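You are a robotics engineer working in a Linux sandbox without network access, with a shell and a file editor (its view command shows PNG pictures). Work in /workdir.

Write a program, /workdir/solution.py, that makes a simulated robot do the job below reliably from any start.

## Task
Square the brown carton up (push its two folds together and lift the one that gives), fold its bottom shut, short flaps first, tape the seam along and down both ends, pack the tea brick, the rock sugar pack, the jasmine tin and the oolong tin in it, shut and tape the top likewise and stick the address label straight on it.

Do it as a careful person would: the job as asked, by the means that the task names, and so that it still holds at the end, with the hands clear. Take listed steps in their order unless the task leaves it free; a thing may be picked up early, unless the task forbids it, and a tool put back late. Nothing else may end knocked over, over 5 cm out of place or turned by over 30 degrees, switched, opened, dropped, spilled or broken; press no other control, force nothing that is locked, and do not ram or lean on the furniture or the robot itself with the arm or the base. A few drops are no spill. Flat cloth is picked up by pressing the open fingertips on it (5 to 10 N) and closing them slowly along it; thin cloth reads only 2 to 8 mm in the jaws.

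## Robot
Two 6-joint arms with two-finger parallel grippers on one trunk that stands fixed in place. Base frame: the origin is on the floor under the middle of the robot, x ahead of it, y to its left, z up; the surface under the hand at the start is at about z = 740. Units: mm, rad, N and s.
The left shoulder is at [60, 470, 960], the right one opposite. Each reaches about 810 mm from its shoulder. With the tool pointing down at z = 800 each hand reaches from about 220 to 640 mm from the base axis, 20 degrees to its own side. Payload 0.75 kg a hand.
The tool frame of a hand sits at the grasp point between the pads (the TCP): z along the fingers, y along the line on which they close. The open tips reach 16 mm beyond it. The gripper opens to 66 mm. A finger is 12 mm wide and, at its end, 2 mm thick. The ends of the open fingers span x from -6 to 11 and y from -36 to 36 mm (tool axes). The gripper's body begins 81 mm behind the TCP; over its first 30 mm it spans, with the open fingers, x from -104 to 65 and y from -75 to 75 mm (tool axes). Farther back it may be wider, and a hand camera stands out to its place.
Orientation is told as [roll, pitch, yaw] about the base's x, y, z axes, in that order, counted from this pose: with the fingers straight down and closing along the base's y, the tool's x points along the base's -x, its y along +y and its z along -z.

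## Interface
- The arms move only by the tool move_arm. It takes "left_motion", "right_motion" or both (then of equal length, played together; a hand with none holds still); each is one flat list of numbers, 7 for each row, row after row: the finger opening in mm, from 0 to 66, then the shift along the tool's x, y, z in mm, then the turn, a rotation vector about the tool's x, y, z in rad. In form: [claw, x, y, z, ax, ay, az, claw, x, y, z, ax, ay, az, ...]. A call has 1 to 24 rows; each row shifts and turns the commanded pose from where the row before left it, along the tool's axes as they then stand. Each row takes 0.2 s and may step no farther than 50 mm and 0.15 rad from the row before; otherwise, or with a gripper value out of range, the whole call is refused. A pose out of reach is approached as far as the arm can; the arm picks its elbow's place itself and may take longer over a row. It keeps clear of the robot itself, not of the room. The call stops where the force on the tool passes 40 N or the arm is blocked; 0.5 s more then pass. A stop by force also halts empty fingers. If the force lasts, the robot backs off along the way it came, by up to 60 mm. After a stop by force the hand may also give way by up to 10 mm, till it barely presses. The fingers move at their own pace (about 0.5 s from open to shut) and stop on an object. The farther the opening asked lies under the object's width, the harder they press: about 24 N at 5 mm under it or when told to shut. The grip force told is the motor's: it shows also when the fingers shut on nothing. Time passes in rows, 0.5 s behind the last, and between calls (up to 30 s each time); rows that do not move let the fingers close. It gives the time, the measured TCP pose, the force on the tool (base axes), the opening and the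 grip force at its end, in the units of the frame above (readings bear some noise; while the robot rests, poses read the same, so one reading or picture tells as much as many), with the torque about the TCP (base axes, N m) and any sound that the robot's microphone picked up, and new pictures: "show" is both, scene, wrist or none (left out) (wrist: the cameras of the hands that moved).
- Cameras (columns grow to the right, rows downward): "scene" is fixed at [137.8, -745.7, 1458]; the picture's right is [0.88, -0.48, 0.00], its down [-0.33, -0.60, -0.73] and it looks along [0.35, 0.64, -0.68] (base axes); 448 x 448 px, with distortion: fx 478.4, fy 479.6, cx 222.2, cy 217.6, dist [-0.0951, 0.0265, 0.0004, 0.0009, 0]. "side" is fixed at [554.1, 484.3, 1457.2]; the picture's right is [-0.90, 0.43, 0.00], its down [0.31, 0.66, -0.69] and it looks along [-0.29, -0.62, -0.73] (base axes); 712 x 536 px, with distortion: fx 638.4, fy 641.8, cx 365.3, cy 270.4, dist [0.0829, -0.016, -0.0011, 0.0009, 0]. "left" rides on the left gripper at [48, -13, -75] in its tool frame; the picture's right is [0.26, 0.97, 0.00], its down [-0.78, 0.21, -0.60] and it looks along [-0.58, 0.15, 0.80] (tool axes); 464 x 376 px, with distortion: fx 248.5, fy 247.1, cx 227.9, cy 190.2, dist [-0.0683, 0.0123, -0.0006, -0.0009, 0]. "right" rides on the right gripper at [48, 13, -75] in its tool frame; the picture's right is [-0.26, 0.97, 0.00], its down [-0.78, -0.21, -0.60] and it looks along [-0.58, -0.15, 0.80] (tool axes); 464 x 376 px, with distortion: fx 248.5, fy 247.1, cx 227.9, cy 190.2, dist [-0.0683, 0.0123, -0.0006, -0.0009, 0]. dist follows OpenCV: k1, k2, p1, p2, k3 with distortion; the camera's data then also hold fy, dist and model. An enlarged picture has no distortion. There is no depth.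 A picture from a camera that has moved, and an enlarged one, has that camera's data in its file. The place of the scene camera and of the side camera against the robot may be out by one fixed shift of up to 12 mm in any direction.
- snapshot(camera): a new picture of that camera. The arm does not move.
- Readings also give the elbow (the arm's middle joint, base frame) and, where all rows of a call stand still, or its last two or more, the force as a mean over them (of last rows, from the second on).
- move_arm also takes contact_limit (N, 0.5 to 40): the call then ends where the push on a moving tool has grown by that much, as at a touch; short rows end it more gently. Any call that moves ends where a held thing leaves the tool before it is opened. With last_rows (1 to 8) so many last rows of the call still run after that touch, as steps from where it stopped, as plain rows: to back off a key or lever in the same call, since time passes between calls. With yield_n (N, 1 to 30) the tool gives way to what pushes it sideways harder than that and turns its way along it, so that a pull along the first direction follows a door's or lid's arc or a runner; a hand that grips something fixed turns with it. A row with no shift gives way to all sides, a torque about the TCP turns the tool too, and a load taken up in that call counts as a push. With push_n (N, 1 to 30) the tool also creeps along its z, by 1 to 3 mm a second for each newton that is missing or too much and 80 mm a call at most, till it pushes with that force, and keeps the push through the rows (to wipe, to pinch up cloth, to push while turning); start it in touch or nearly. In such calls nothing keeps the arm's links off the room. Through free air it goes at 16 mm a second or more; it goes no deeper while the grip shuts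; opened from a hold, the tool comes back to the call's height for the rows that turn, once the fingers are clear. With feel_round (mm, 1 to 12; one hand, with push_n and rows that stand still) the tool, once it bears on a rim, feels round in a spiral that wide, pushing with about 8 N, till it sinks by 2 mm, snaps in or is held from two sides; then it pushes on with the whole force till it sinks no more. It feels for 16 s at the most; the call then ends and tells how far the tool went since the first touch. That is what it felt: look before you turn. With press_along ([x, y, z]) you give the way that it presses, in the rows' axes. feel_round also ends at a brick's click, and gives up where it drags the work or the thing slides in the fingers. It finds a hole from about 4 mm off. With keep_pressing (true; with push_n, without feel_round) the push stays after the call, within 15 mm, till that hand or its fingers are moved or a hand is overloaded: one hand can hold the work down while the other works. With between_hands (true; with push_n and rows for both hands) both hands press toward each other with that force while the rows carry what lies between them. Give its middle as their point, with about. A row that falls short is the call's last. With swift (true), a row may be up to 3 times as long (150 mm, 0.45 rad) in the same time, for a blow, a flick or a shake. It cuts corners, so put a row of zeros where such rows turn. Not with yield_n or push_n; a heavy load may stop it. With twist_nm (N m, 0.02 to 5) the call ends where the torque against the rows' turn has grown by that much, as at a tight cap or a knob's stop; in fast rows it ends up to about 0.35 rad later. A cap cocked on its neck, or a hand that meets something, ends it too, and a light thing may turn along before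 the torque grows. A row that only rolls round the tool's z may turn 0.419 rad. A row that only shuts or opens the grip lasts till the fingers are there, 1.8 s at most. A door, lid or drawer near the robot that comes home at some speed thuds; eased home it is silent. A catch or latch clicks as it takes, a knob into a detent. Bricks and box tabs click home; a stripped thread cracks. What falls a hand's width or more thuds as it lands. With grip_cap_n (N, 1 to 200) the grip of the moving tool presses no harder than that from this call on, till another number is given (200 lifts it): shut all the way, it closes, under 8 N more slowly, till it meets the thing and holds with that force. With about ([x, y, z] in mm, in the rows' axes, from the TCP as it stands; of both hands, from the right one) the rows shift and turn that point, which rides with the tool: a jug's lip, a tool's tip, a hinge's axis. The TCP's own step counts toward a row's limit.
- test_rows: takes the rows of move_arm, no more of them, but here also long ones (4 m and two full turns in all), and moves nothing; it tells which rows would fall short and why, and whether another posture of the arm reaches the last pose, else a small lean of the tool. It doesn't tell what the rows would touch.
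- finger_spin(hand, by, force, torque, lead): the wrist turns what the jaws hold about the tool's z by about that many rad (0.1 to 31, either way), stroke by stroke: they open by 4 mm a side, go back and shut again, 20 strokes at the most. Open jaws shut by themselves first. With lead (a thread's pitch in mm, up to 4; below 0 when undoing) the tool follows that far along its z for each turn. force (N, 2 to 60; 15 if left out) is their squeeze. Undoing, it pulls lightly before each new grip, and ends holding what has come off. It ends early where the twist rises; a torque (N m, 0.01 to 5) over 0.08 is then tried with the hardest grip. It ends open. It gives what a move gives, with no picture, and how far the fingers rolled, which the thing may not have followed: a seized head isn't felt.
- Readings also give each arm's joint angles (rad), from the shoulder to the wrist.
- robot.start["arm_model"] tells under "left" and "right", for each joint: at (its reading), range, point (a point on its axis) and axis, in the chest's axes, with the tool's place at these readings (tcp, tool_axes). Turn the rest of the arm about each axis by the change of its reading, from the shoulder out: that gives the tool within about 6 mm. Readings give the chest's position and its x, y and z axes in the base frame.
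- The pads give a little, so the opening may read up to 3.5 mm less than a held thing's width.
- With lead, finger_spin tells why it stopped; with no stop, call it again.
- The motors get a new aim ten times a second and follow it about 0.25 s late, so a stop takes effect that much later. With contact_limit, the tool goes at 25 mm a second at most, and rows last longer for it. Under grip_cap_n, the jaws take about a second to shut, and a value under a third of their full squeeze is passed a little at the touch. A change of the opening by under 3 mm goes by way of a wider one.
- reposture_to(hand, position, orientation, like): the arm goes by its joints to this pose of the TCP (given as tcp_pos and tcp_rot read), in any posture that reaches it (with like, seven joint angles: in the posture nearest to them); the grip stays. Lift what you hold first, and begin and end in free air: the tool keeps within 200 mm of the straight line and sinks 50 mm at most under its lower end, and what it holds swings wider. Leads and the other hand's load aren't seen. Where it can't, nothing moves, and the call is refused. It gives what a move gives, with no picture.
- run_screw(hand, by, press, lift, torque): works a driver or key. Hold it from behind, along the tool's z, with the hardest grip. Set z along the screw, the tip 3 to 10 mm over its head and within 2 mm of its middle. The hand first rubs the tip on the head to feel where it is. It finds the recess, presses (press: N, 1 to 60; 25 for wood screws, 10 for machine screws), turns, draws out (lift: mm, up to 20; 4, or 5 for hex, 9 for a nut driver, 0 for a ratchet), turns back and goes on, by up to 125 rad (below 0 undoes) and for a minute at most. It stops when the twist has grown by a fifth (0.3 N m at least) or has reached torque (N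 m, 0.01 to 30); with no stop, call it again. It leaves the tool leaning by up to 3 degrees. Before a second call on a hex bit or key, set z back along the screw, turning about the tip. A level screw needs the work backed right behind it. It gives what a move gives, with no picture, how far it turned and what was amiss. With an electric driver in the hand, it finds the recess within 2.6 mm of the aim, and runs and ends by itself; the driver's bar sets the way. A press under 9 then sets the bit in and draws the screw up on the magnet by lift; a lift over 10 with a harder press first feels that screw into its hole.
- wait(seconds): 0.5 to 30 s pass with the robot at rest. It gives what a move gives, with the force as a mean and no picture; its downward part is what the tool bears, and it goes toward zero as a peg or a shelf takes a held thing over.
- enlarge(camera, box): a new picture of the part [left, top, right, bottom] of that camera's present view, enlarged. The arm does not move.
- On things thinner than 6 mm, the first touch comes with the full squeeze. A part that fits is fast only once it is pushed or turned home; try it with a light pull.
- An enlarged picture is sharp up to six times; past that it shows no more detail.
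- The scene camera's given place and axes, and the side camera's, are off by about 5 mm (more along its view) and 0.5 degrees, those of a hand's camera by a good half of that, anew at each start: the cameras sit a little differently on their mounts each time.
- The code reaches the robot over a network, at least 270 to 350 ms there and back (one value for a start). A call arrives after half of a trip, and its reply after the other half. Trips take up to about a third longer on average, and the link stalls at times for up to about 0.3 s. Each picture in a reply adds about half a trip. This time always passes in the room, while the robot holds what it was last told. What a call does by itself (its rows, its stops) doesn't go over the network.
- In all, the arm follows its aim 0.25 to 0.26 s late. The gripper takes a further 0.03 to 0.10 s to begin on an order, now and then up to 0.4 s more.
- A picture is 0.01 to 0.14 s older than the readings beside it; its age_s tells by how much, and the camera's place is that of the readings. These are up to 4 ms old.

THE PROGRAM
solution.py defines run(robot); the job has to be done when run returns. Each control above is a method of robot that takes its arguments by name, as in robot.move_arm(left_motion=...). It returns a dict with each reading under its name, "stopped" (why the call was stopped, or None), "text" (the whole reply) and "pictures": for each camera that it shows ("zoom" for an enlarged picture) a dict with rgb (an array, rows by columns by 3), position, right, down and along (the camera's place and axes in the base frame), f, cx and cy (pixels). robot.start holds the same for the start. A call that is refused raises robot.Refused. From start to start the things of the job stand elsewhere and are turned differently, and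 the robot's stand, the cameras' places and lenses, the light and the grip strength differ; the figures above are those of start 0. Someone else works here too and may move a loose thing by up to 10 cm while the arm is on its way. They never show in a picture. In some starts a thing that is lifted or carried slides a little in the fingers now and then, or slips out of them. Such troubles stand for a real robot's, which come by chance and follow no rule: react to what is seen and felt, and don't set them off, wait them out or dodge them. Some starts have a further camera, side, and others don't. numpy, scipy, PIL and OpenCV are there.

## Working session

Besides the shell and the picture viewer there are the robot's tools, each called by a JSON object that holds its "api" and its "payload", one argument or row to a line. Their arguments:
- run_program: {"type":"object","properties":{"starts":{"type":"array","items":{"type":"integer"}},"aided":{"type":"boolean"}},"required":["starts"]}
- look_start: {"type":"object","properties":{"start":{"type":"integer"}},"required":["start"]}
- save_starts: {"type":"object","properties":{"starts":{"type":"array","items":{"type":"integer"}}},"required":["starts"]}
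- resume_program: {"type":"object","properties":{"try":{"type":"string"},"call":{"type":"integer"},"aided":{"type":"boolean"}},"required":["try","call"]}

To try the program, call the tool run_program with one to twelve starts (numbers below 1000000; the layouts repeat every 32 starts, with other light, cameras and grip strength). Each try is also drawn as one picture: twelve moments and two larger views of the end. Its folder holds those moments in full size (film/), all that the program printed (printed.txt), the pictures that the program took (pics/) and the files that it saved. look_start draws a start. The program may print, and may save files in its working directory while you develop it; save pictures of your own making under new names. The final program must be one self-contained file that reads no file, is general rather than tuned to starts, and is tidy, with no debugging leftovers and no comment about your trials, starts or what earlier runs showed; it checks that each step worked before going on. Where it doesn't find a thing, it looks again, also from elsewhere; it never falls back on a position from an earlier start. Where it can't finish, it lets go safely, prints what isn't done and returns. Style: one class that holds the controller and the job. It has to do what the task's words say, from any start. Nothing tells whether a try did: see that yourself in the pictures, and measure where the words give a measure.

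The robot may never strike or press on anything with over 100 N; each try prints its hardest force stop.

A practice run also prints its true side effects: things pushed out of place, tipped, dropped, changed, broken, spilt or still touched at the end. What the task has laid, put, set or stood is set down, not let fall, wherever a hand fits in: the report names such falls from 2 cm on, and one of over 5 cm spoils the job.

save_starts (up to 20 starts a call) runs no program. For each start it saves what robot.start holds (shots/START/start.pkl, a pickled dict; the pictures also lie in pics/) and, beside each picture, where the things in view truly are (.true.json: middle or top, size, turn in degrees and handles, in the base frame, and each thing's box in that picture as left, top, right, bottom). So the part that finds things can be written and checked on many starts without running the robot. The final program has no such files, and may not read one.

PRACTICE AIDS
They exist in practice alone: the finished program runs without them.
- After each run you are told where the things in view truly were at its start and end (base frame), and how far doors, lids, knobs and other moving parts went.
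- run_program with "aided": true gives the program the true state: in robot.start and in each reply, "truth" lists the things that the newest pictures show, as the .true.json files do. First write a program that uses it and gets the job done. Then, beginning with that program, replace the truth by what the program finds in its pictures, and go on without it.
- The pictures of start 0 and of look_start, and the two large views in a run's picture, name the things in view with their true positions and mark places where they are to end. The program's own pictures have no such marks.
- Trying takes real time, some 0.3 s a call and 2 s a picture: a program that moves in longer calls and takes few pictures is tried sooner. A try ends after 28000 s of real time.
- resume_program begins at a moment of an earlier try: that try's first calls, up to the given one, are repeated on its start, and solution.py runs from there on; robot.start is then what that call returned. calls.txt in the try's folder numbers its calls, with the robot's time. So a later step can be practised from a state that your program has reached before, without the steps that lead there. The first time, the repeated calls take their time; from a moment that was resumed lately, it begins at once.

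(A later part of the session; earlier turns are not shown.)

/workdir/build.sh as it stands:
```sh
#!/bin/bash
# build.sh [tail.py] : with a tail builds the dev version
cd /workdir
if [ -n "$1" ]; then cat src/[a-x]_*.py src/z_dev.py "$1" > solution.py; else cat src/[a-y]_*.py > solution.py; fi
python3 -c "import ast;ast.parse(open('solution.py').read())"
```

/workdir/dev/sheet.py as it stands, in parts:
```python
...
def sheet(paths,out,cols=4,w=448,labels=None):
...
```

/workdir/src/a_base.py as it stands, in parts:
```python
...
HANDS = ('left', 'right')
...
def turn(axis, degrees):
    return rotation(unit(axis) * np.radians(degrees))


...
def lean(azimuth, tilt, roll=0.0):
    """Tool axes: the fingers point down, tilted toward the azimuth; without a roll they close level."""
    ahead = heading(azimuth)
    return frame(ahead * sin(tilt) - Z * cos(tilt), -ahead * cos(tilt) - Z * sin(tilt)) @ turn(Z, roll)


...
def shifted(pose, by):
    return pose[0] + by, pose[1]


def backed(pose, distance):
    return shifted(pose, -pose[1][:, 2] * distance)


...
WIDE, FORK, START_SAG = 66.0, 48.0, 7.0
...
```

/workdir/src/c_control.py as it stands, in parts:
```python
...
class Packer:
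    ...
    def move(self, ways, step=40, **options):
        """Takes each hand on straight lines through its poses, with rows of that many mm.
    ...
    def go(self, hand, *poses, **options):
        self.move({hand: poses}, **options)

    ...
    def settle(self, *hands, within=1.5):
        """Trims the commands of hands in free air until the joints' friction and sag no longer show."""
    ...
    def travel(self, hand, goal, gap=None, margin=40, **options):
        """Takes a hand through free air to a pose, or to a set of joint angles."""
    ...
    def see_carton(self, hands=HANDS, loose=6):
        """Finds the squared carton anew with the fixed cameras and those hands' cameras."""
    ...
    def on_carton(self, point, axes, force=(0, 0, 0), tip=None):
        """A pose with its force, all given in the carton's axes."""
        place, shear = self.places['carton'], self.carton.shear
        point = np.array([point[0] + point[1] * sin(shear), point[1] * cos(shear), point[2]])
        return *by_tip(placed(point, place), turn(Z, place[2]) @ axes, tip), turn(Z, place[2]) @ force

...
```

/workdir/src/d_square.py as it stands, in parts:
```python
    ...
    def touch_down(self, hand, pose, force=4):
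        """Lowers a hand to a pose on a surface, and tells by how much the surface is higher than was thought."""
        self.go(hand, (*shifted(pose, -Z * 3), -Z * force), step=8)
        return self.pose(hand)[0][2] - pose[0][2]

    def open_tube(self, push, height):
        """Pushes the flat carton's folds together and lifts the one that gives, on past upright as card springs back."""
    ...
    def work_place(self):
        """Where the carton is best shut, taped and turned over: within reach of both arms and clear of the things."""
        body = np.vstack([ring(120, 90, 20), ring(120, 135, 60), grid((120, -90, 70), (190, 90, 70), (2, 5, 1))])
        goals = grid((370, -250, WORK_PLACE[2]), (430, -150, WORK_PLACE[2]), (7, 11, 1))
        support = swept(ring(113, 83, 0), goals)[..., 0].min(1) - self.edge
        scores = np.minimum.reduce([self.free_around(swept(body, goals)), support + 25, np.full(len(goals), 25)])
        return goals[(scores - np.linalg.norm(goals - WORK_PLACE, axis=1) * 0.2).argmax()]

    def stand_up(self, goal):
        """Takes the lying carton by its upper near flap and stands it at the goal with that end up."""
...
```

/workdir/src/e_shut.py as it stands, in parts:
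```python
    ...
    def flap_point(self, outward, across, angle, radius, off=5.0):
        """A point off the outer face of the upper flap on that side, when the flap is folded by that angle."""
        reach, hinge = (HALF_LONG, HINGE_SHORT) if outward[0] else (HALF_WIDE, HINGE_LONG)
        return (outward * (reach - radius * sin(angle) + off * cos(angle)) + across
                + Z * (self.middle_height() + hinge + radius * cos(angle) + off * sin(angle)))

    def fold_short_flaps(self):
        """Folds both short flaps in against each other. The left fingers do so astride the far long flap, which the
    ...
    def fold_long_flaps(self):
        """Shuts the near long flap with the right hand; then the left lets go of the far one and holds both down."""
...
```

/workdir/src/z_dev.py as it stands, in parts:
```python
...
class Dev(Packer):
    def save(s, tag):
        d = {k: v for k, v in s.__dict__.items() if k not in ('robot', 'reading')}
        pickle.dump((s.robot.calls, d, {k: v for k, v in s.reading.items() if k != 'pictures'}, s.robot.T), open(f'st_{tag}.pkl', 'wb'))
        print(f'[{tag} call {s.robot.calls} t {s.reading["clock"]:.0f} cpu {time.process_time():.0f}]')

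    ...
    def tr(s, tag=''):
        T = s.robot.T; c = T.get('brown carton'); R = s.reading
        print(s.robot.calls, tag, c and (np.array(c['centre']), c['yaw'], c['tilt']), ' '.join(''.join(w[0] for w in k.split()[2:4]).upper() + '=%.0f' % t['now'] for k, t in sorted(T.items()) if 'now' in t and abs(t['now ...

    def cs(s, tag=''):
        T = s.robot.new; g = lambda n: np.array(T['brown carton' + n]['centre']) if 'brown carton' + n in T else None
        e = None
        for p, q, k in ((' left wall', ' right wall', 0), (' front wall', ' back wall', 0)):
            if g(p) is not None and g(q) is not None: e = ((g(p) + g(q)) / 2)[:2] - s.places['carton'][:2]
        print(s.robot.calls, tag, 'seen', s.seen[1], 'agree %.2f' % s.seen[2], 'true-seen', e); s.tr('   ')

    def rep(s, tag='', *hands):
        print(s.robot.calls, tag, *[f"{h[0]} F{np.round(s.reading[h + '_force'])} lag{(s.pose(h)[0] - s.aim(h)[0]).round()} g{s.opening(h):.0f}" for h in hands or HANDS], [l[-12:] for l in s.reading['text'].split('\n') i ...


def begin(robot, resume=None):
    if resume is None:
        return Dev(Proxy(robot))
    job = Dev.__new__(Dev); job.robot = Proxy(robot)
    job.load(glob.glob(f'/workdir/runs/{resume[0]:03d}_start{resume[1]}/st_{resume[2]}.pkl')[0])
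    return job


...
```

```bash
cd /workdir && cat src/d_square.py src/e_shut.py src/z_dev.py; cat tmp/off.py
```

```text
    # --------------------------------------------------------------------------------------------------- squaring

    def see_flat(self):
        self.park()
        self.note_flat(find_flat(self.snap(*HANDS, 'scene'), self.places['carton']))
        return self.places['carton']

    def fold_poses(self, place):
        """The left hand's pose with its open fingertips at the fold that stays; the right's at the one that gives."""
        left, right = lean(place[2], 28, 180), lean(place[2] + 180, 22, 180)
        return by_tip(placed(X * -190 + Z * 5, place), left, TIP_EDGE), by_tip(placed(X * 190 + Z * 4, place), right, TIP_EDGE)

    def flat_goal(self, place):
        """Where the flat carton leaves room for both hands and for its own opening."""
        rim = np.vstack([ring(190, 130, 8), grid((-145, -130, 8), (145, 130, 8), (4, 2, 1))])
        walls = grid((0, -130, 0), (1, 130, 0), (1, 9, 1)) + (np.linspace(0, 115, 5)[:, None] * (Z - X))[:, None] - X * 190
        hands = [position - Z * TABLE + hand_points(gap) @ axes.T + X * away
                 for (position, axes), gap, away in zip(self.fold_poses((0, 0, 0)), (WIDE, 0), (-8, 15))]
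        goals = np.vstack([place, grid((340, -330, -102), (440, -180, -66), (6, 16, 7))])
        room = self.free_around(swept(np.vstack([rim, *walls, *hands]), goals))
        change = goals - place
        change[:, 2] = wrap(change[:, 2])
        way = np.min([self.free_around(swept(rim, place + change * t)) for t in (0.2, 0.4, 0.6, 0.8)], 0)
        support = swept(grid((-200, -50, 0), (200, 50, 0)), goals)[..., 0].min(1) - self.edge
        position, axes = self.fold_poses((0, 0, 0))[0]
        wrists = swept([position - Z * TABLE - axes[:, 2] * HAND_LENGTH], goals)[:, 0] - self.arms['left'].shift
        reach = UPPER_ARM + FOREARM - np.linalg.norm(wrists - SHOULDER['left'], axis=1)
        scores = np.minimum.reduce([room, way + 10, support + 5, reach - 12, np.full(len(goals), 16)])
        scores -= np.linalg.norm((goals - FLAT_PLACE) * (0.1, 0.06, 0.35), axis=1)
        scores[0] += 5
        return goals[scores.argmax()]

    def slide_flat(self):
        """Slides the flat carton under two fingertips to where it can be opened."""
        for _ in range(4):
            place = self.see_flat()
            change = self.flat_goal(place) - place
            change[2] = wrap(change[2])
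            if not change.any():
                return
            stops = place + np.linspace(0, min(1, 50 / (abs(change[2]) + 1)), 5)[:, None] * change
            spots = ring(150, 85, 9)
            nearest = spots[np.linalg.norm(swept(spots, stops) - SHOULDER['left'], axis=2).max(0).argmin()]
            ways = {}
            for hand, spot in zip(HANDS, (nearest, nearest * (-0.5, -0.5, 1))):
                points = swept([spot], stops)[:, 0]
                azimuth = bearing(points[2] - SHOULDER[hand])
                ways[hand] = self.choose(hand, lambda a, t: [by_tip(p, lean(azimuth + a, t)) for p in points],
                                         (0, 20, -20), (25, 35, 45, 52), gap=0, ignore=('table', 'carton', OTHER[hand]))[0]
                self.travel(hand, shifted(ways[hand][0], Z * 30), 0)
            self.settle(*HANDS, within=4)
            self.move({hand: [(*way[0], Z * -6)] for hand, way in ways.items()}, step=12)
            drag = {hand: unit(way[-1][0] - way[0][0]) * 1.5 - Z * 6 for hand, way in ways.items()}
            self.move({hand: [(*pose, drag[hand]) for pose in way[1:]] for hand, way in ways.items()}, step=12)
            self.move({hand: [(*shifted(way[-1], Z * 70), Z * 0)] for hand, way in ways.items()})
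            self.note_flat(stops[-1])
        self.see_flat()

    def touch_down(self, hand, pose, force=4):
        """Lowers a hand to a pose on a surface, and tells by how much the surface is higher than was thought."""
        self.go(hand, (*shifted(pose, -Z * 3), -Z * force), step=8)
        return self.pose(hand)[0][2] - pose[0][2]

    def open_tube(self, push, height):
        """Pushes the flat carton's folds together and lifts the one that gives, on past upright as card springs back."""
        place = self.places['carton']
        toward = -heading(place[2])
        left, right = self.fold_poses(place)
        left, right = shifted(left, toward * 10), shifted(right, -toward * 14)
        self.travel('left', shifted(left, Z * 45), WIDE)
        self.travel('right', shifted(right, Z * 45), 0)
        self.move({'left': [shifted(left, Z * 14)], 'right': [shifted(right, Z * 14)]}, step=15)
        self.settle(*HANDS, within=2.5)
        self.touch_down('left', left, 6)
        right = shifted(right, Z * (self.touch_down('right', right) + height))
        self.rep('down')
        self.go('right', (*shifted(right, Z * 6), Z * 0), step=8)
        self.go('right', right, step=4)
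        self.settle('right', within=1)
        self.rep('hover')
        left, right = shifted(left, -toward * 10 - Z * 3), shifted(right, toward * 14)
        self.move({'left': [(*left, -Z * 6), (*left, -Z * 6 - toward * push * 0.8)],
                   'right': [right, (*right, toward * push)]}, step=5)
        self.rep('push'); self.tr()
        hinge = placed(X * 30 + Z * 3, place) + toward * 3

        def arc(angle, forward_push, down=0.0, radius=160.0):
            point = hinge + radius * (Z * sin(angle) - toward * cos(angle))
            return *by_tip(point, right[1], TIP_EDGE), toward * forward_push - Z * down

        self.go('right', shifted(right, Z * 25), step=3)
        self.rep('lift'); self.tr()
        self.move({'left': [(*left, -Z * 6 - toward * 3)], 'right': [arc(25, 7)]}, step=5)
        self.go('right', arc(40, 6, 1), step=6)
        self.rep('40'); self.tr()
        if np.dot(self.tip('right') - hinge, -toward) > 143:
            self.move({'left': [(*left, Z * 0), shifted(left, toward * 15), shifted(left, toward * 15 + Z * 70)],
                       'right': [(*right, toward * 3), (*shifted(right, -toward * 15), Z * 0),
                                 shifted(right, Z * 70 - toward * 15)]}, step=10)
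            return False
        self.go('right', arc(55, 6, 4), arc(70, 6, 10), arc(84, 5, 18), step=8)
        self.rep('84'); self.tr()
        self.move({'left': [(*shifted(left, toward * 8 + Z * 12), Z * 0), shifted(left, toward * 35 + Z * 60),
                            shifted(left, toward * 110 + Z * 150), shifted(left, toward * 170 + Z * 200)],
                   'right': [arc(87, 4, 19), arc(93, 2, 18), arc(99, 0, 15), arc(105, 0, 12)]}, step=25)
        self.rep('105'); self.tr()
        self.go('right', arc(115, 0, 9), arc(125, 0, 7), arc(134, 0, 7), step=8)
        self.rep('137'); self.tr()
        self.go('right', arc(125, 0, 4), arc(110, 0, 4), arc(97, 0, 3), arc(86, 0, 1), arc(78, 0), step=6)
        self.go('right', arc(70, 0, 0, 215))
        self.note_carton(np.r_[placed(X * -80, place)[:2], place[2] + 180], lying=True, sealed=False, shear=5, flaps=[0] * 4)
        return True

    def work_place(self):
        """Where the carton is best shut, taped and turned over: within reach of both arms and clear of the things."""
        body = np.vstack([ring(120, 90, 20), ring(120, 135, 60), grid((120, -90, 70), (190, 90, 70), (2, 5, 1))])
        goals = grid((370, -250, WORK_PLACE[2]), (430, -150, WORK_PLACE[2]), (7, 11, 1))
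        support = swept(ring(113, 83, 0), goals)[..., 0].min(1) - self.edge
        scores = np.minimum.reduce([self.free_around(swept(body, goals)), support + 25, np.full(len(goals), 25)])
        return goals[(scores - np.linalg.norm(goals - WORK_PLACE, axis=1) * 0.2).argmax()]

    def stand_up(self, goal):
        """Takes the lying carton by its upper near flap and stands it at the goal with that end up."""
        carton, start = self.carton, self.places['carton']
        far = HINGE_LONG + (BOARD / 2 if carton.sealed else FLAP)
        change = np.r_[goal[:2] - start[:2], wrap(goal[2] - start[2])]

        def plan(along, skew, roll):
            poses = []
            for t in np.linspace(0, 1, 7):
                tilt = 90 * (1 - t)
                height = far * cos(tilt) + (HALF_WIDE + 1.5) * sin(tilt) + 10 * (t > 0)
                point = turn(X, -tilt) @ (along - HALF_WIDE * sin(carton.shear), -HALF_WIDE, HINGE_LONG + FLAP - 15)
                axes = turn(X, -tilt * 8 / 9) @ turn(Y, skew) @ DOWN @ turn(Z, roll)
                poses.append((placed(point + Z * height, start + change * t), turn(Z, start[2] + change[2] * t) @ axes))
            return [backed(poses[0], 50)] + poses + [shifted(poses[-1], Z * 70)]

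        way, room = self.choose('right', plan, (0, 25, 50), (0, -15, 15, -30, 30), (0, 180), gap=50, ignore=('carton',))
        print('flip room', room)
        self.travel('right', way[0], 50)
        self.settle('right', within=3)
        self.go('right', way[1], step=20)
        if not 1 < self.grip('right', 0) < 7:
            self.grip('right', 50)
            self.go('right', way[0])
            raise Trouble('the flap was missed')
        self.go('right', *way[2:-1], step=18)
        self.settle('right', within=3)
        self.go('right', shifted(way[-2], -Z * 11), step=6)
        self.grip('right', 40)
        self.go('right', way[-1])
        self.note_carton(goal, lying=False)

    # ------------------------------------------------------------------------------------------------------ shutting

    def middle_height(self):
        """How far the middle of the standing carton's walls is above the table."""
        return HINGE_LONG + (BOARD / 2 if self.carton.sealed else FLAP)

    def flap_point(self, outward, across, angle, radius, off=5.0):
        """A point off the outer face of the upper flap on that side, when the flap is folded by that angle."""
        reach, hinge = (HALF_LONG, HINGE_SHORT) if outward[0] else (HALF_WIDE, HINGE_LONG)
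        return (outward * (reach - radius * sin(angle) + off * cos(angle)) + across
                + Z * (self.middle_height() + hinge + radius * cos(angle) + off * sin(angle)))

    def fold_short_flaps(self):
        """Folds both short flaps in against each other. The left fingers do so astride the far long flap, which the
        outer one then folds over them; they end up holding it."""
        inner = np.array([2.5, -FORK / 2, 16])
        left, right = [], []
        for angle, radius, off, push, down, y in ((0, 68, 32, 0, 0, -48), (0, 68, 6, 0, 0, -48), (25, 63, 5, 2, 2.5, -48),
                                                  (50, 55, 5, 2, 5, -45), (75, 46, 5, 1, 6.5, -20), (98, 42, 5, 0, 7, 12)):
            left.append(self.on_carton(self.flap_point(X, Y * -47, angle, radius, off), lean(180, 50),
                                       (-push, 0, -down), inner))
            right.append(self.on_carton(self.flap_point(-X, Y * y, angle, radius, off), lean(0, 52), (push, 0, -down)))
        self.travel('left', left[0][:2], FORK)
        self.travel('right', right[0][:2], 0)
        self.settle(*HANDS, within=2.5)
        self.move({'left': left[1:], 'right': right[1:]}, step=9)
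        self.rep('shorts'); self.robot.snapshot(camera='scene'); self.tr()
        pivot = self.flap_point(X, Y * -47, 98, 42)
        self.go('left', *[self.on_carton(pivot, turn(X, -roll) @ lean(180, 50), (0, 0, -6), inner) for roll in (20, 40, 60)],
                step=10)
        self.rep('rolled'); self.robot.snapshot(camera='scene'); self.tr()
        self.grip('left', 0)
        self.go('right', (*backed(right[-1], 15), Z * 0), backed(right[-1], 110))
        self.rep('pinched'); self.robot.snapshot(camera='scene'); self.tr()

    def fold_long_flaps(self):
        """Shuts the near long flap with the right hand; then the left lets go of the far one and holds both down."""
        right = [self.on_carton(self.flap_point(Y, X * -5, angle, radius, off), lean(-90, 55), (0, -push, -down))
                 for angle, radius, off, push, down in ((0, 68, 32, 0, 0), (0, 68, 6, 0, 0), (25, 66, 5, 2, 2.5),
                                                        (50, 62, 5, 2, 4.5), (75, 58, 5, 1, 6), (93, 56, 5, 0, 7))]
        self.travel('right', right[0][:2], 0)
        self.settle('right', within=3)
        self.go('right', *right[1:], step=9)
        self.rep('near'); self.robot.snapshot(camera='scene'); self.tr()
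        self.grip('left', 24)
        self.go('left', (*backed(self.aim('left'), 25), Z * 0), backed(self.aim('left'), 90), step=15)
        self.rep('out'); self.robot.snapshot(camera='scene'); self.tr()
        outer = np.array([2.5, 26, 16])
        left = [self.on_carton(self.flap_point(-Y, X * 72, angle, radius, off), lean(180, 50), (0, 0, -down), outer)
                for angle, radius, off, down in ((10, 66, 30, 0), (25, 66, 5, 0), (50, 62, 5, 4), (75, 58, 5, 6), (92, 55, 5, 13))]
        self.arms['left'].gap = 52
        self.go('left', shifted(backed(left[0], 60), Z * 30), shifted(left[0], Z * 30), left[0])
        self.settle('left', within=3)
        self.go('left', *left[1:], step=9)
        self.go('right', (*backed(right[-1], 15), Z * 0), backed(right[-1], 90))
        self.note_carton(self.places['carton'], flaps=[90] * 4)
        self.rep('held'); self.robot.snapshot(camera='scene'); self.tr()


# DEV -------------------------------------------------------------------------------------------------------------
import pickle, glob, time, traceback
np.set_printoptions(precision=1, suppress=True, linewidth=200)


class Proxy:
    def __init__(s, robot):
        s.robot, s.start, s.Refused, s.calls, s.T = robot, robot.start, robot.Refused, 0, {}
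        s.note(robot.start)

    def note(s, r):
        s.new = {t['name']: t for t in r.get('truth', [])} or getattr(s, 'new', {})
        s.T.update(s.new)

    def __getattr__(s, k):
        def f(**a):
            s.calls += 1
            r = getattr(s.robot, k)(**a)
            s.note(r)
            return r
        return f


class Dev(Packer):
    def save(s, tag):
        d = {k: v for k, v in s.__dict__.items() if k not in ('robot', 'reading')}
        pickle.dump((s.robot.calls, d, {k: v for k, v in s.reading.items() if k != 'pictures'}, s.robot.T), open(f'st_{tag}.pkl', 'wb'))
        print(f'[{tag} call {s.robot.calls} t {s.reading["clock"]:.0f} cpu {time.process_time():.0f}]')

    def load(s, path):
        s.robot.calls, d, s.reading, T = pickle.load(open(path, 'rb'))
        s.__dict__.update(d); s.robot.T = {**T, **s.robot.T}

    def tr(s, tag=''):
        T = s.robot.T; c = T.get('brown carton'); R = s.reading
        print(s.robot.calls, tag, c and (np.array(c['centre']), c['yaw'], c['tilt']), ' '.join(''.join(w[0] for w in k.split()[2:4]).upper() + '=%.0f' % t['now'] for k, t in sorted(T.items()) if 'now' in t and abs(t['now']) > .5))

    def cs(s, tag=''):
        T = s.robot.new; g = lambda n: np.array(T['brown carton' + n]['centre']) if 'brown carton' + n in T else None
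        e = None
        for p, q, k in ((' left wall', ' right wall', 0), (' front wall', ' back wall', 0)):
            if g(p) is not None and g(q) is not None: e = ((g(p) + g(q)) / 2)[:2] - s.places['carton'][:2]
        print(s.robot.calls, tag, 'seen', s.seen[1], 'agree %.2f' % s.seen[2], 'true-seen', e); s.tr('   ')

    def rep(s, tag='', *hands):
        print(s.robot.calls, tag, *[f"{h[0]} F{np.round(s.reading[h + '_force'])} lag{(s.pose(h)[0] - s.aim(h)[0]).round()} g{s.opening(h):.0f}" for h in hands or HANDS], [l[-12:] for l in s.reading['text'].split('\n') if 'heard' in l] or '')


def begin(robot, resume=None):
    if resume is None:
        return Dev(Proxy(robot))
    job = Dev.__new__(Dev); job.robot = Proxy(robot)
    job.load(glob.glob(f'/workdir/runs/{resume[0]:03d}_start{resume[1]}/st_{resume[2]}.pkl')[0])
    return job


def guarded(f):
    def run(robot):
        try:
            f(robot)
        except Exception:
            print(traceback.format_exc()[-700:])
    return run

import sys,time,pickle,json,glob,os; sys.path.insert(0,'tmp')
os.system('cat src/[a-x]_*.py > tmp/core.py')
from core import *
np.set_printoptions(precision=1,suppress=True,linewidth=200)
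def load(n,s,tag):
    c,d,r,T=pickle.load(open(f'runs/{n:03d}_start{s}/st_{tag}.pkl','rb')); j=Packer.__new__(Packer); j.__dict__.update(d); j.reading=r; j.T=T; return j
def draw(v,shapes=(),z=1.0,gain=1.3):
    im=cv2.resize((v.rgb*gain).clip(0,255).astype(np.uint8),None,fx=z,fy=z,interpolation=cv2.INTER_CUBIC)
    for parts in shapes:
        for p in outline(v,parts)[1]: cv2.circle(im,tuple(((p+.5)*z*8-4).astype(int)),6,(0,255,0),-1,shift=3)
    return im
def sheet(ims,cols,out='tmp/o.png'):
    h,w=max(i.shape[0] for i in ims),max(i.shape[1] for i in ims); S=np.zeros((-(-len(ims)//cols)*h,cols*w,3),np.uint8)
    for k,i in enumerate(ims): S[k//cols*h:k//cols*h+i.shape[0],k%cols*w:k%cols*w+i.shape[1]]=i; cv2.putText(S,str(k),(k%cols*w+3,k//cols*h+14),0,.5,(255,255,0))
    cv2.imwrite(out,S[...,::-1])
```

```bash
cd /workdir && cat tmp/run.py; ls runs | tail -12; cat runs/062_start20/printed.txt; cat runs/061_start20/printed.txt; ls runs/061_start20 runs/061_start20/film
```

```text
@guarded
def run(robot):
    j=begin(robot,(61,20,'slid'))
    j.carton = SimpleNamespace(lying=True, sealed=False, shear=0.0, flaps=[0] * 4)
    j.open_tube(16,4.5); j.see_carton(); j.cs(); j.save('tube')
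    g=j.work_place(); print(g)
    j.stand_up(g); j.see_carton(); j.cs(); j.save('stood')
    j.fold_short_flaps(); j.save('shorts')
    j.fold_long_flaps(); j.save('longs')
056_start16
056_start6
057_start6
058_start14
058_start16
059_start22
059_start26
059_start7
060_start20
060_start22
061_start20
062_start20
100 down l F[-3.  4. 12.] lag[-1.  0.  3.] g66 r F[ 1. -1.  2.] lag[ 4. -3.  9.] g0 
105 hover l F[-3.  4. 12.] lag[-1.  0.  3.] g66 r F[-4.  1.  2.] lag[-0. -1. -0.] g0 
106 push l F[-7. 22.  9.] lag[3. 2. 3.] g66 r F[  2. -11.   6.] lag[ 1.  7. -3.] g0 
106  (array([ 416., -213.,  743.]), -80.0, 1) BW=178 LW=2 RW=2
107 lift l F[-2.  3.  1.] lag[-22. -16.   3.] g66 r F[ 2. -1. -3.] lag[ -5.  39. -11.] g0 
107  (array([ 419., -228.,  743.]), -81.0, 1) BW=178 LW=2 RW=2
109 40 l F[ 2. -9.  5.] lag[-21. -16.   2.] g66 r F[ 4.  0. -2.] lag[ 0. 11. -8.] g0 
109  (array([ 420., -229.,  742.]), -81.0, 0) BW=178 LW=2 RW=2
110 84 l F[ 1. -8.  5.] lag[-21. -16.   3.] g66 r F[ 2.  0. -1.] lag[-11.   4. -25.] g0 
110  (array([ 420., -229.,  742.]), -81.0, 0) BW=178 LW=2 RW=2
111 105 l F[ 3. -4. -1.] lag[-1. -4. -2.] g66 r F[-2. -1. -1.] lag[ -7.  -7. -20.] g0 
111  (array([ 420., -229.,  742.]), -81.0, 0) BW=178 LW=2 RW=2
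112 137 l F[ 3. -5. -1.] lag[-2. -4. -1.] g66 r F[-2. -2.  0.] lag[-3. -6. -9.] g0 
112  (array([ 420., -229.,  742.]), -81.0, 0) BW=178 LW=2 RW=2
122  seen [ 418.2 -243.6   98.4    8.4    1.2   -2.     1.3   -6.9] agree 0.32 true-seen [ 13.3 -64.4]
122     (array([ 420., -229.,  742.]), -81.0, 0) BW=178 LW=2 RW=2
[tube call 122 t 287 cpu 3]
[ 400. -190.  110.]
flip room 5.2740187145889195
Traceback (most recent call last):
  File "solution.py", line 1246, in run
    f(robot)
    ~^^^^^^^
  File "solution.py", line 1257, in run
    j.stand_up(g); j.see_carton(); j.cs(); j.save('stood')
    ~~~~~~~~~~^^^
  File "solution.py", line 1120, in stand_up
    raise Trouble('the flap was missed')
<run_path>.Trouble: the flap was missed

[slid call 90 t 217 cpu 4]
[ 426.7 -292.7  -80.3]
100 down l F[-3.  4. 14.] lag[-0. -0.  4.] g66 r F[-1.  0.  2.] lag[ 3. -3.  8.] g0 
106 hover l F[-2.  5. 14.] lag[-0.  0.  3.] g66 r F[ 0. -0.  1.] lag[-1.  1. -1.] g0 
107 push l F[-4. 18.  9.] lag[4. 1. 3.] g66 r F[  8. -17.  -0.] lag[-4. -0. -7.] g0 
107  (array([ 417., -213.,  743.]), -80.0, 0) BW=178 LW=2 RW=2
108 lift l F[-4. 17.  9.] lag[3. 1. 3.] g66 r F[  5. -15.  -2.] lag[-4.  1. -9.] g0 
108  (array([ 417., -214.,  743.]), -80.0, 0) BW=170 LW=10 RW=10
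110 40 l F[-2.  8. 11.] lag[3. 1. 3.] g66 r F[  4. -10.   3.] lag[ 0. -8. -6.] g0 
110  (array([ 417., -214.,  743.]), -80.0, 1) BW=142 LW=38 RW=38
111 84 l F[-2.  6. 11.] lag[4. 1. 3.] g66 r F[ 4. -3. 25.] lag[-1.  3.  1.] g0 
111  (array([ 417., -216.,  744.]), -80.0, 1) BW=91 LW=89 RW=89
112 105 l F[ 4. -3.  0.] lag[-1. -7. -2.] g66 r F[ 3.  3. 13.] lag[-1.  2. -1.] g0 
112  (array([ 417., -216.,  742.]), -80.0, 0) BW=72 LW=108 RW=108
113 137 l F[ 3. -4.  1.] lag[-2. -6. -3.] g66 r F[-7. -9. 23.] lag[  3. -10.   7.] g0 
113  (array([ 418., -216.,  742.]), -81.0, 0) BW=45 LW=135 RW=135
True
115  (array([ 414., -218.,  742.]), -82.0, 0) BW=100 LW=80 RW=80
[tube call 115 t 272 cpu 4]
runs/061_start20:
calls.txt
film
film.png
pics
printed.txt
solution.py
st_slid.pkl
st_tube.pkl

runs/061_start20/film:
00_0s.png
01_21s.png
02_43s.png
03_76s.png
04_98s.png
05_120s.png
06_145s.png
07_166s.png
08_190s.png
09_219s.png
10_261s.png
11_272s.png
```

View /workdir/start0/pics/000_side.png

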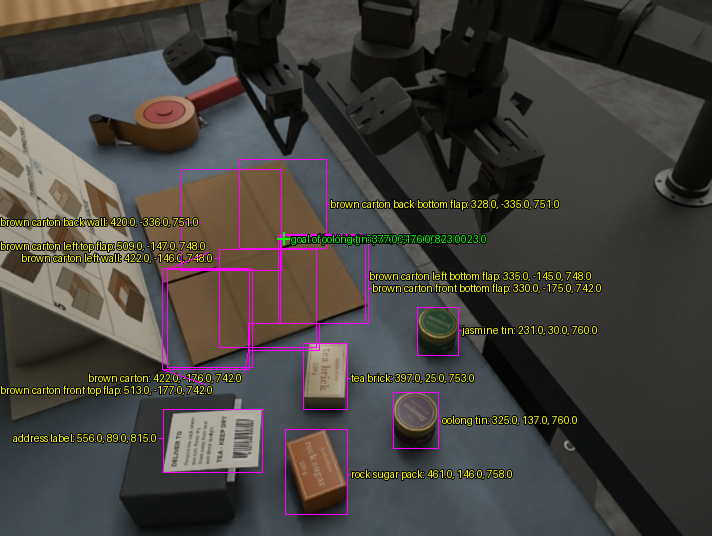

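```bash
cd /workdir && python3 - <<'E'
import re
p='src/d_square.py'; s=open(p).read()
s=s.replace("def touch_down(self, hand, pose, force=4):","def touch_down(self, hand, pose, force):")
s=s.replace("self.touch_down('right', right) + height","self.touch_down('right', right, 12) + height")
s=s.replace("""        self.go('right', (*shifted(right, Z * 6), Z * 0), step=8)
        self.go('right', right, step=4)
""","""        self.go('right', (*right, Z * 0), step=8)
""")
open(p,'w').write(s)
E
cat > tmp/run.py <<'E'
@guarded
def run(robot):
    j=begin(robot,(61,20,'slid'))
    j.carton = SimpleNamespace(lying=True, sealed=False, shear=0.0, flaps=[0] * 4)
    j.open_tube(16,4); j.see_carton(); j.cs(); j.save('tube')
    g=j.work_place(); print(g)
    j.stand_up(g); j.see_carton(); j.cs(); j.save('stood')
    j.fold_short_flaps(); j.save('shorts')
    j.fold_long_flaps(); j.save('longs')
E
./build.sh tmp/run.py
```

```text
(no output)
```

{"api": "resume_program", "payload": {
  "try": "061_start20",
  "call": 90,
  "aided": true
}}

```text
start 20: the program ran to its end; ended at 375 s after 76 calls; force stops 0; side effects: parcel back is still touched; parcel left bottom is still touched; parcel back bottom is still touched; picture: runs/063_start20/film.png
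truly, at the start (base frame, mm): tea brick middle [459.0, 28.0, 753.0], turned 38.0 degrees; brown carton inside top [494.0, -162.0, 823.0], turned -119.0 degrees; rock sugar pack middle [338.0, 165.0, 758.0], turned -128.0 degrees; jasmine tin middle [342.0, -2.0, 760.0], turned -118.0 degrees; oolong tin middle [432.0, 221.0, 760.0], turned 81.0 degrees; address label middle [606.0, 90.0, 815.0], turned -127.0 degrees; brown carton back bottom flap middle [376.0, -279.0, 751.0], turned to 0.0 degrees (shut 90.0, open 0.0); brown carton front bottom flap middle [453.0, -140.0, 742.0], turned to 0.0 degrees (shut 90.0, open 0.0); brown carton left bottom flap middle [471.0, -115.0, 748.0], turned to 0.0 degrees (shut 90.0, open 0.0); brown carton right bottom flap middle [364.0, -308.0, 745.0], turned to -0.0 degrees (shut 90.0, open 0.0); brown carton back wall middle [456.0, -324.0, 751.0], turned to 178.0 degrees (shut 90.0, open 0.0); brown carton left wall middle [548.0, -157.0, 748.0], turned to 2.0 degrees (shut 90.0, open 0.0); brown carton right wall middle [441.0, -350.0, 745.0], turned to 2.0 degrees (shut 90.0, open 0.0); brown carton back top flap middle [535.0, -368.0, 751.0], turned to 0.0 degrees (shut 90.0, open 0.0); brown carton front top flap middle [613.0, -228.0, 742.0], turned to 0.0 degrees (shut 90.0, open 0.0); brown carton left top flap middle [624.0, -200.0, 748.0], turned to 0.0 degrees (shut 90.0, open 0.0)
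truly, at the end (base frame, mm): brown carton middle [316.0, -225.0, 869.0], turned -52.0 degrees; tea brick middle [458.0, 30.0, 753.0], turned 34.0 degrees; brown carton inside top [381.0, -175.0, 913.0], turned -52.0 degrees; rock sugar pack middle [338.0, 165.0, 758.0], turned -128.0 degrees; jasmine tin middle [342.0, -2.0, 760.0], turned -118.0 degrees; oolong tin middle [432.0, 221.0, 760.0], turned 81.0 degrees; address label middle [606.0, 90.0, 815.0], turned -127.0 degrees; brown carton front bottom flap middle [342.0, -205.0, 945.0], turned to 51.9 degrees (shut 90.0, open 0.0); brown carton back bottom flap middle [430.0, -136.0, 954.0], turned to 28.9 degrees (shut 90.0, open 0.0); brown carton left bottom flap middle [337.0, -118.0, 915.0], turned to 89.8 degrees (shut 90.0, open 0.0); brown carton back wall middle [445.0, -125.0, 867.0], turned to 90.1 degrees (shut 90.0, open 0.0); brown carton left wall middle [312.0, -87.0, 868.0], turned to 89.9 degrees (shut 90.0, open 0.0); brown carton right bottom flap middle [425.0, -231.0, 917.0], turned to 87.2 degrees (shut 90.0, open 0.0); brown carton back top flap middle [455.0, -117.0, 778.0], turned to -19.7 degrees (shut 90.0, open 0.0); brown carton left top flap middle [311.0, -87.0, 781.0], turned to -0.1 degrees (shut 90.0, open 0.0); brown carton right wall middle [450.0, -263.0, 868.0], turned to 89.9 degrees (shut 90.0, open 0.0)
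truly, parts that move: brown carton back bottom flap turns from 90 (shut) to 0 (open) degrees: 0 at the start, -2 to 50.7 on the way, 28.9 at the end; brown carton front bottom flap turns from 90 (shut) to 0 (open) degrees: 0 at the start, -2.2 to 90.3 on the way, 51.9 at the end; brown carton left bottom flap turns from 90 (shut) to 0 (open) degrees: 0 at the start, 0 to 91.1 on the way, 89.8 at the end; brown carton right bottom flap turns from 90 (shut) to 0 (open) degrees: -0 at the start, -0 to 110 on the way, 87.2 at the end; brown carton back wall turns from 90 (shut) to 0 (open) degrees: 178 at the start, 45 to 178 on the way, 90.1 at the end; brown carton left wall turns from 90 (shut) to 0 (open) degrees: 2 at the start, 2 to 135 on the way, 89.9 at the end; brown carton right wall turns from 90 (shut) to 0 (open) degrees: 2 at the start, 2 to 135 on the way, 89.9 at the end; brown carton back top flap turns from 90 (shut) to 0 (open) degrees: 0 at the start, -19.8 to 1.5 on the way, -19.7 at the end
2. 11.] lag[5. 2. 2.] g66 r F[  6. -17.  -2.] lag[ 1.  0. -0.] g0 
105  (array([ 417., -214.,  742.]), -80.0, 0) BW=178 LW=2 RW=2
106 lift l F[-5. 19. 10.] lag[5. 1. 3.] g66 r F[  6. -16.  -2.] lag[-0.  2. -1.] g0 
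106  (array([ 417., -214.,  742.]), -80.0, 0) BW=170 LW=10 RW=10
108 40 l F[ 0.  5. 11.] lag[6. 1. 2.] g66 r F[ 6. -8.  1.] lag[ 2. -1.  3.] g0 
108  (array([ 417., -216.,  743.]), -80.0, 1) BW=137 LW=43 RW=43
109 84 l F[-0.  5. 10.] lag[6. 1. 2.] g66 r F[ 6. -3. 15.] lag[-1.  2.  1.] g0 
109  (array([ 417., -217.,  744.]), -80.0, 1) BW=91 LW=89 RW=89
110 105 l F[ 3. -5.  0.] lag[ 1. -7. -3.] g66 r F[5. 1. 8.] lag[-1. -3.  1.] g0 
110  (array([ 416., -217.,  742.]), -81.0, 0) BW=73 FB=1 LW=107 RW=107
111 137 l F[ 4. -5. -0.] lag[ 1. -6. -2.] g66 r F[-3. -3.  3.] lag[-3. -6.  1.] g0 
111  (array([ 414., -218.,  742.]), -82.0, 0) BW=45 FB=1 LW=135 RW=135
121  seen [ 411.2 -232.8   98.4   10.9    1.6   -0.6    2.3   -1.2] agree 0.79 true-seen [ 4.3 -1.7]
121     (array([ 413., -218.,  742.]), -82.0, 0) BW=102 FB=1 LW=78 RW=78
[tube call 121 t 286 cpu 2]
[ 400. -190.  110.]
flip room 6.9729356203428345
140  seen [ 404.5 -177.3  110.3   16.6    0.2    0.5    0.7    0.4] agree 0.56 true-seen [ 3.5 -1.2]
140     (array([ 327., -185.,  871.]), -69.0, 90) BW=107 FB=1 LW=73 RW=73
[stood call 140 t 322 cpu 6]
147 shorts l F[-2.  1.  5.] lag[-4. -2.  8.] g48 r F[5. 2. 5.] lag[ 2.  3. -5.] g0 
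148  (array([ 313., -192.,  871.]), -77.0, 90) BB=-2 BT=-1 BW=89 FB=-1 LB=91 LW=91 RB=110 RW=91
149 rolled l F[1. 0. 9.] lag[ 4.  2. 15.] g48 r F[4. 1. 4.] lag[ 2.  3. -5.] g0 
150  (array([ 302., -201.,  871.]), -72.0, 90) BB=15 BT=-1 BW=92 FB=-1 LB=83 LW=88 RB=110 RW=88
152 pinched l F[-2.  4. 12.] lag[-2. -2. 19.] g30 r F[-1.  1. -1.] lag[ 3.  3. -4.] g0 
153  (array([ 305., -200.,  871.]), -72.0, 90) BB=26 BT=2 BW=93 FB=-2 LB=78 LW=87 RB=109 RW=87
[shorts call 153 t 348 cpu 7]
157 near l F[5. 2. 7.] lag[18. 13.  6.] g3 r F[-14. -10.  31.] lag[-4. 11. 24.] g0 
158  (array([ 355., -191.,  867.]), -66.0, 89) BB=51 BT=2 BW=91 FB=54 FT=-21 LB=88 LT=-1 LW=89 RB=88 RW=89
160 out l F[ 4. -5. -1.] lag[8. 2. 4.] g24 r F[-1.  0. 14.] lag[-3.  6.  4.] g0 
161  (array([ 344., -203.,  870.]), -52.0, 90) BB=36 BT=2 BW=90 FB=90 FT=-11 LB=90 LW=90 RB=90 RT=1 RW=90
165 held l F[ 4. -0. 18.] lag[15.  9. -3.] g52 r F[ 1.  3. -1.] lag[-1.  2. -5.] g0 
166  (array([ 316., -225.,  869.]), -52.0, 91) BB=29 BT=-20 BW=90 FB=52 FT=15 LB=90 LW=90 RB=87 RT=1 RW=90
[longs call 166 t 374 cpu 7]
```

```bash
cd /workdir && head -4 runs/063_start20/printed.txt; ls runs/063_start20/pics; cat dev/sheet.py; python3 dev/sheet.py tmp/o.png 3 448 $(ls runs/063_start20/pics/*scene.png | tail -7)
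```

```text
99 down l F[-3.  6. 12.] lag[ 0. -0.  3.] g65 r F[-0. -0.  6.] lag[-3. -1.  1.] g0 
104 hover l F[-4.  7. 14.] lag[ 0. -1.  3.] g65 r F[ 4. -2. -3.] lag[ 1. -0.  1.] g0 
105 push l F[-6. 22. 11.] lag[5. 2. 2.] g66 r F[  6. -17.  -2.] lag[ 1.  0. -0.] g0 
105  (array([ 417., -214.,  742.]), -80.0, 0) BW=178 LW=2 RW=2
119_scene.json
119_scene.png
151_left.json
151_left.png
152_right.json
152_right.png
153_scene.json
153_scene.png
154_side.json
154_side.png
172_left.json
172_left.png
173_right.json
173_right.png
174_scene.json
174_scene.png
175_side.json
175_side.png
183_scene.json
183_scene.png
185_scene.json
185_scene.png
188_scene.json
188_scene.png
193_scene.json
193_scene.png
196_scene.json
196_scene.png
201_scene.json
201_scene.png
import sys
from PIL import Image, ImageDraw
def sheet(paths,out,cols=4,w=448,labels=None):
    ims=[Image.open(p).convert('RGB') for p in paths]
    h=max(int(i.height*w/i.width) for i in ims)
    rows=(len(ims)+cols-1)//cols
    S=Image.new('RGB',(cols*w,rows*h))
    for k,i in enumerate(ims):
        j=i.resize((w,int(i.height*w/i.width)),Image.LANCZOS)
        d=ImageDraw.Draw(j); d.text((3,3),labels[k] if labels else '/'.join(paths[k].split('/')[-3:]),fill=(255,255,0))
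        S.paste(j,((k%cols)*w,(k//cols)*h))
    S.save(out)
if __name__=='__main__':
    sheet(sys.argv[4:],sys.argv[1],int(sys.argv[2]),int(sys.argv[3]))
```

View /workdir/tmp/o.png

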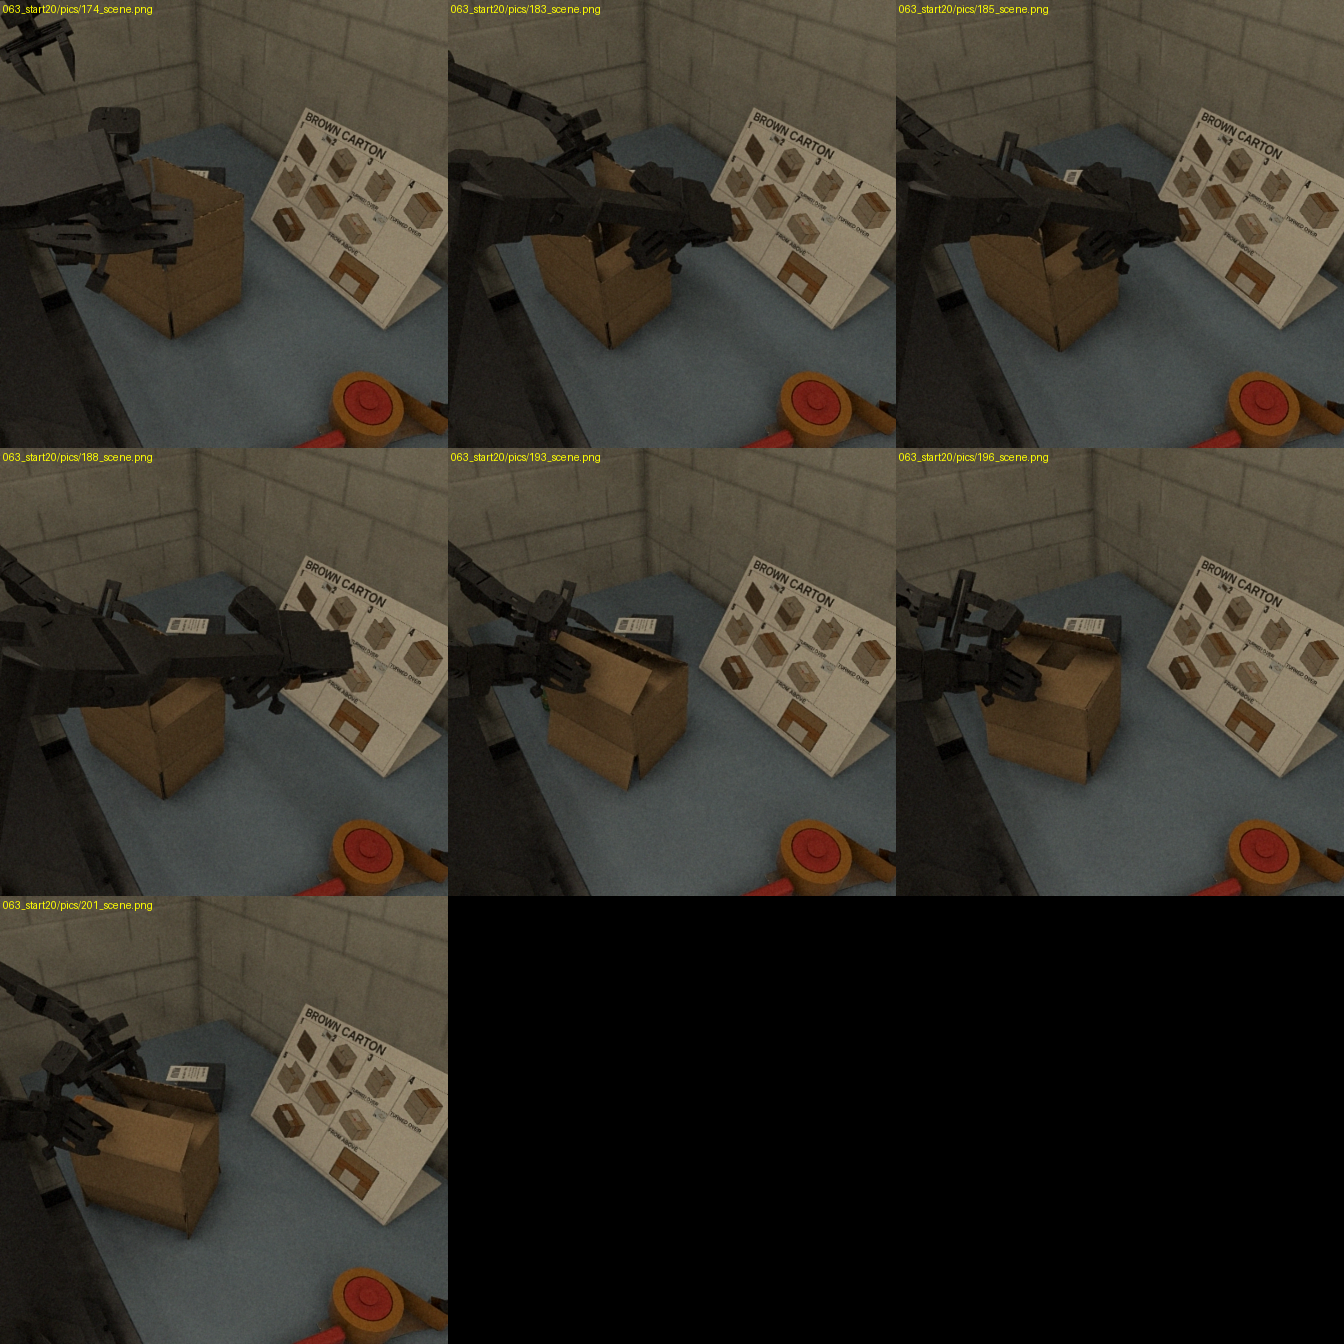

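```bash
cd /workdir && python3 - <<'E'
p='src/e_shut.py'; s=open(p).read()
a=s.index("        inner = np.array([2.5, -FORK / 2, 16])"); b=s.index("    def fold_long_flaps")
s=s[:a]+'''        def fork(point, tilt, roll, gap, force):
            return self.on_carton(point, turn(X, -roll) @ lean(180, tilt), force, np.array([2.5, -gap / 2, 16]))

        left, right = [], []
        for angle, radius, off, push, down, y in ((0, 68, 32, 0, 0, -48), (0, 68, 6, 0, 0, -48), (25, 63, 5, 2, 2.5, -48),
                                                  (50, 55, 5, 2, 5, -45), (75, 46, 5, 1, 6.5, -20), (100, 42, 5, 0, 7, 12)):
            point = self.flap_point(X, Y * -47, angle, radius, off)
            left.append(fork(point, 50 - angle * 0.12, 0, FORK, (-push, 0, -down)))
            right.append(self.on_carton(self.flap_point(-X, Y * y, angle, radius, off), lean(0, 52), (push, 0, -down)))
        self.travel('left', left[0][:2], FORK)
        self.travel('right', right[0][:2], 0)
        self.settle(*HANDS, within=2.5)
        self.move({'left': left[1:], 'right': right[1:]}, step=9)
        self.rep('shorts'); self.tr()
        self.go('left', *[fork(point, 38, roll, FORK, (0, roll / 15, -7 - roll / 20)) for roll in (15, 30, 45)], step=10)
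        self.rep('rolled'); self.robot.snapshot(camera='side'); self.tr()
        self.arms['left'].gap = 28
        self.go('left', fork(point, 38, 45, 28, (0, 3, -9)))
        self.rep('narrow'); self.robot.snapshot(camera='side'); self.tr()
        self.arms['left'].gap = 0
        self.go('left', fork(self.flap_point(-Y, X * point[0], 45, 28, 0), 38, 45, 0, (0, 0, -3)))
        self.go('right', (*backed(right[-1], 15), Z * 0), backed(right[-1], 110))
        self.rep('pinched'); self.robot.snapshot(camera='side'); self.tr()

'''+s[b:]
s=s.replace("camera='scene'","camera='side'").replace("X * -5, angle","X * 10, angle")
open(p,'w').write(s)
E
cat > tmp/run.py <<'E'
@guarded
def run(robot):
    j=begin(robot,(63,20,'stood'))
    j.fold_short_flaps(); j.save('shorts')
    j.fold_long_flaps(); j.save('longs')
E
./build.sh tmp/run.py
cat > tmp/sh.sh <<'E'
#!/bin/bash
# sh.sh rundir cam n cols width : sheet of the last n pictures
cd /workdir; python3 dev/sheet.py tmp/o.png ${4:-3} ${5:-448} $(ls runs/$1*/pics/*$2.png | sort -V | tail -$3)
E
chmod +x tmp/sh.sh
```

```text
(no output)
```

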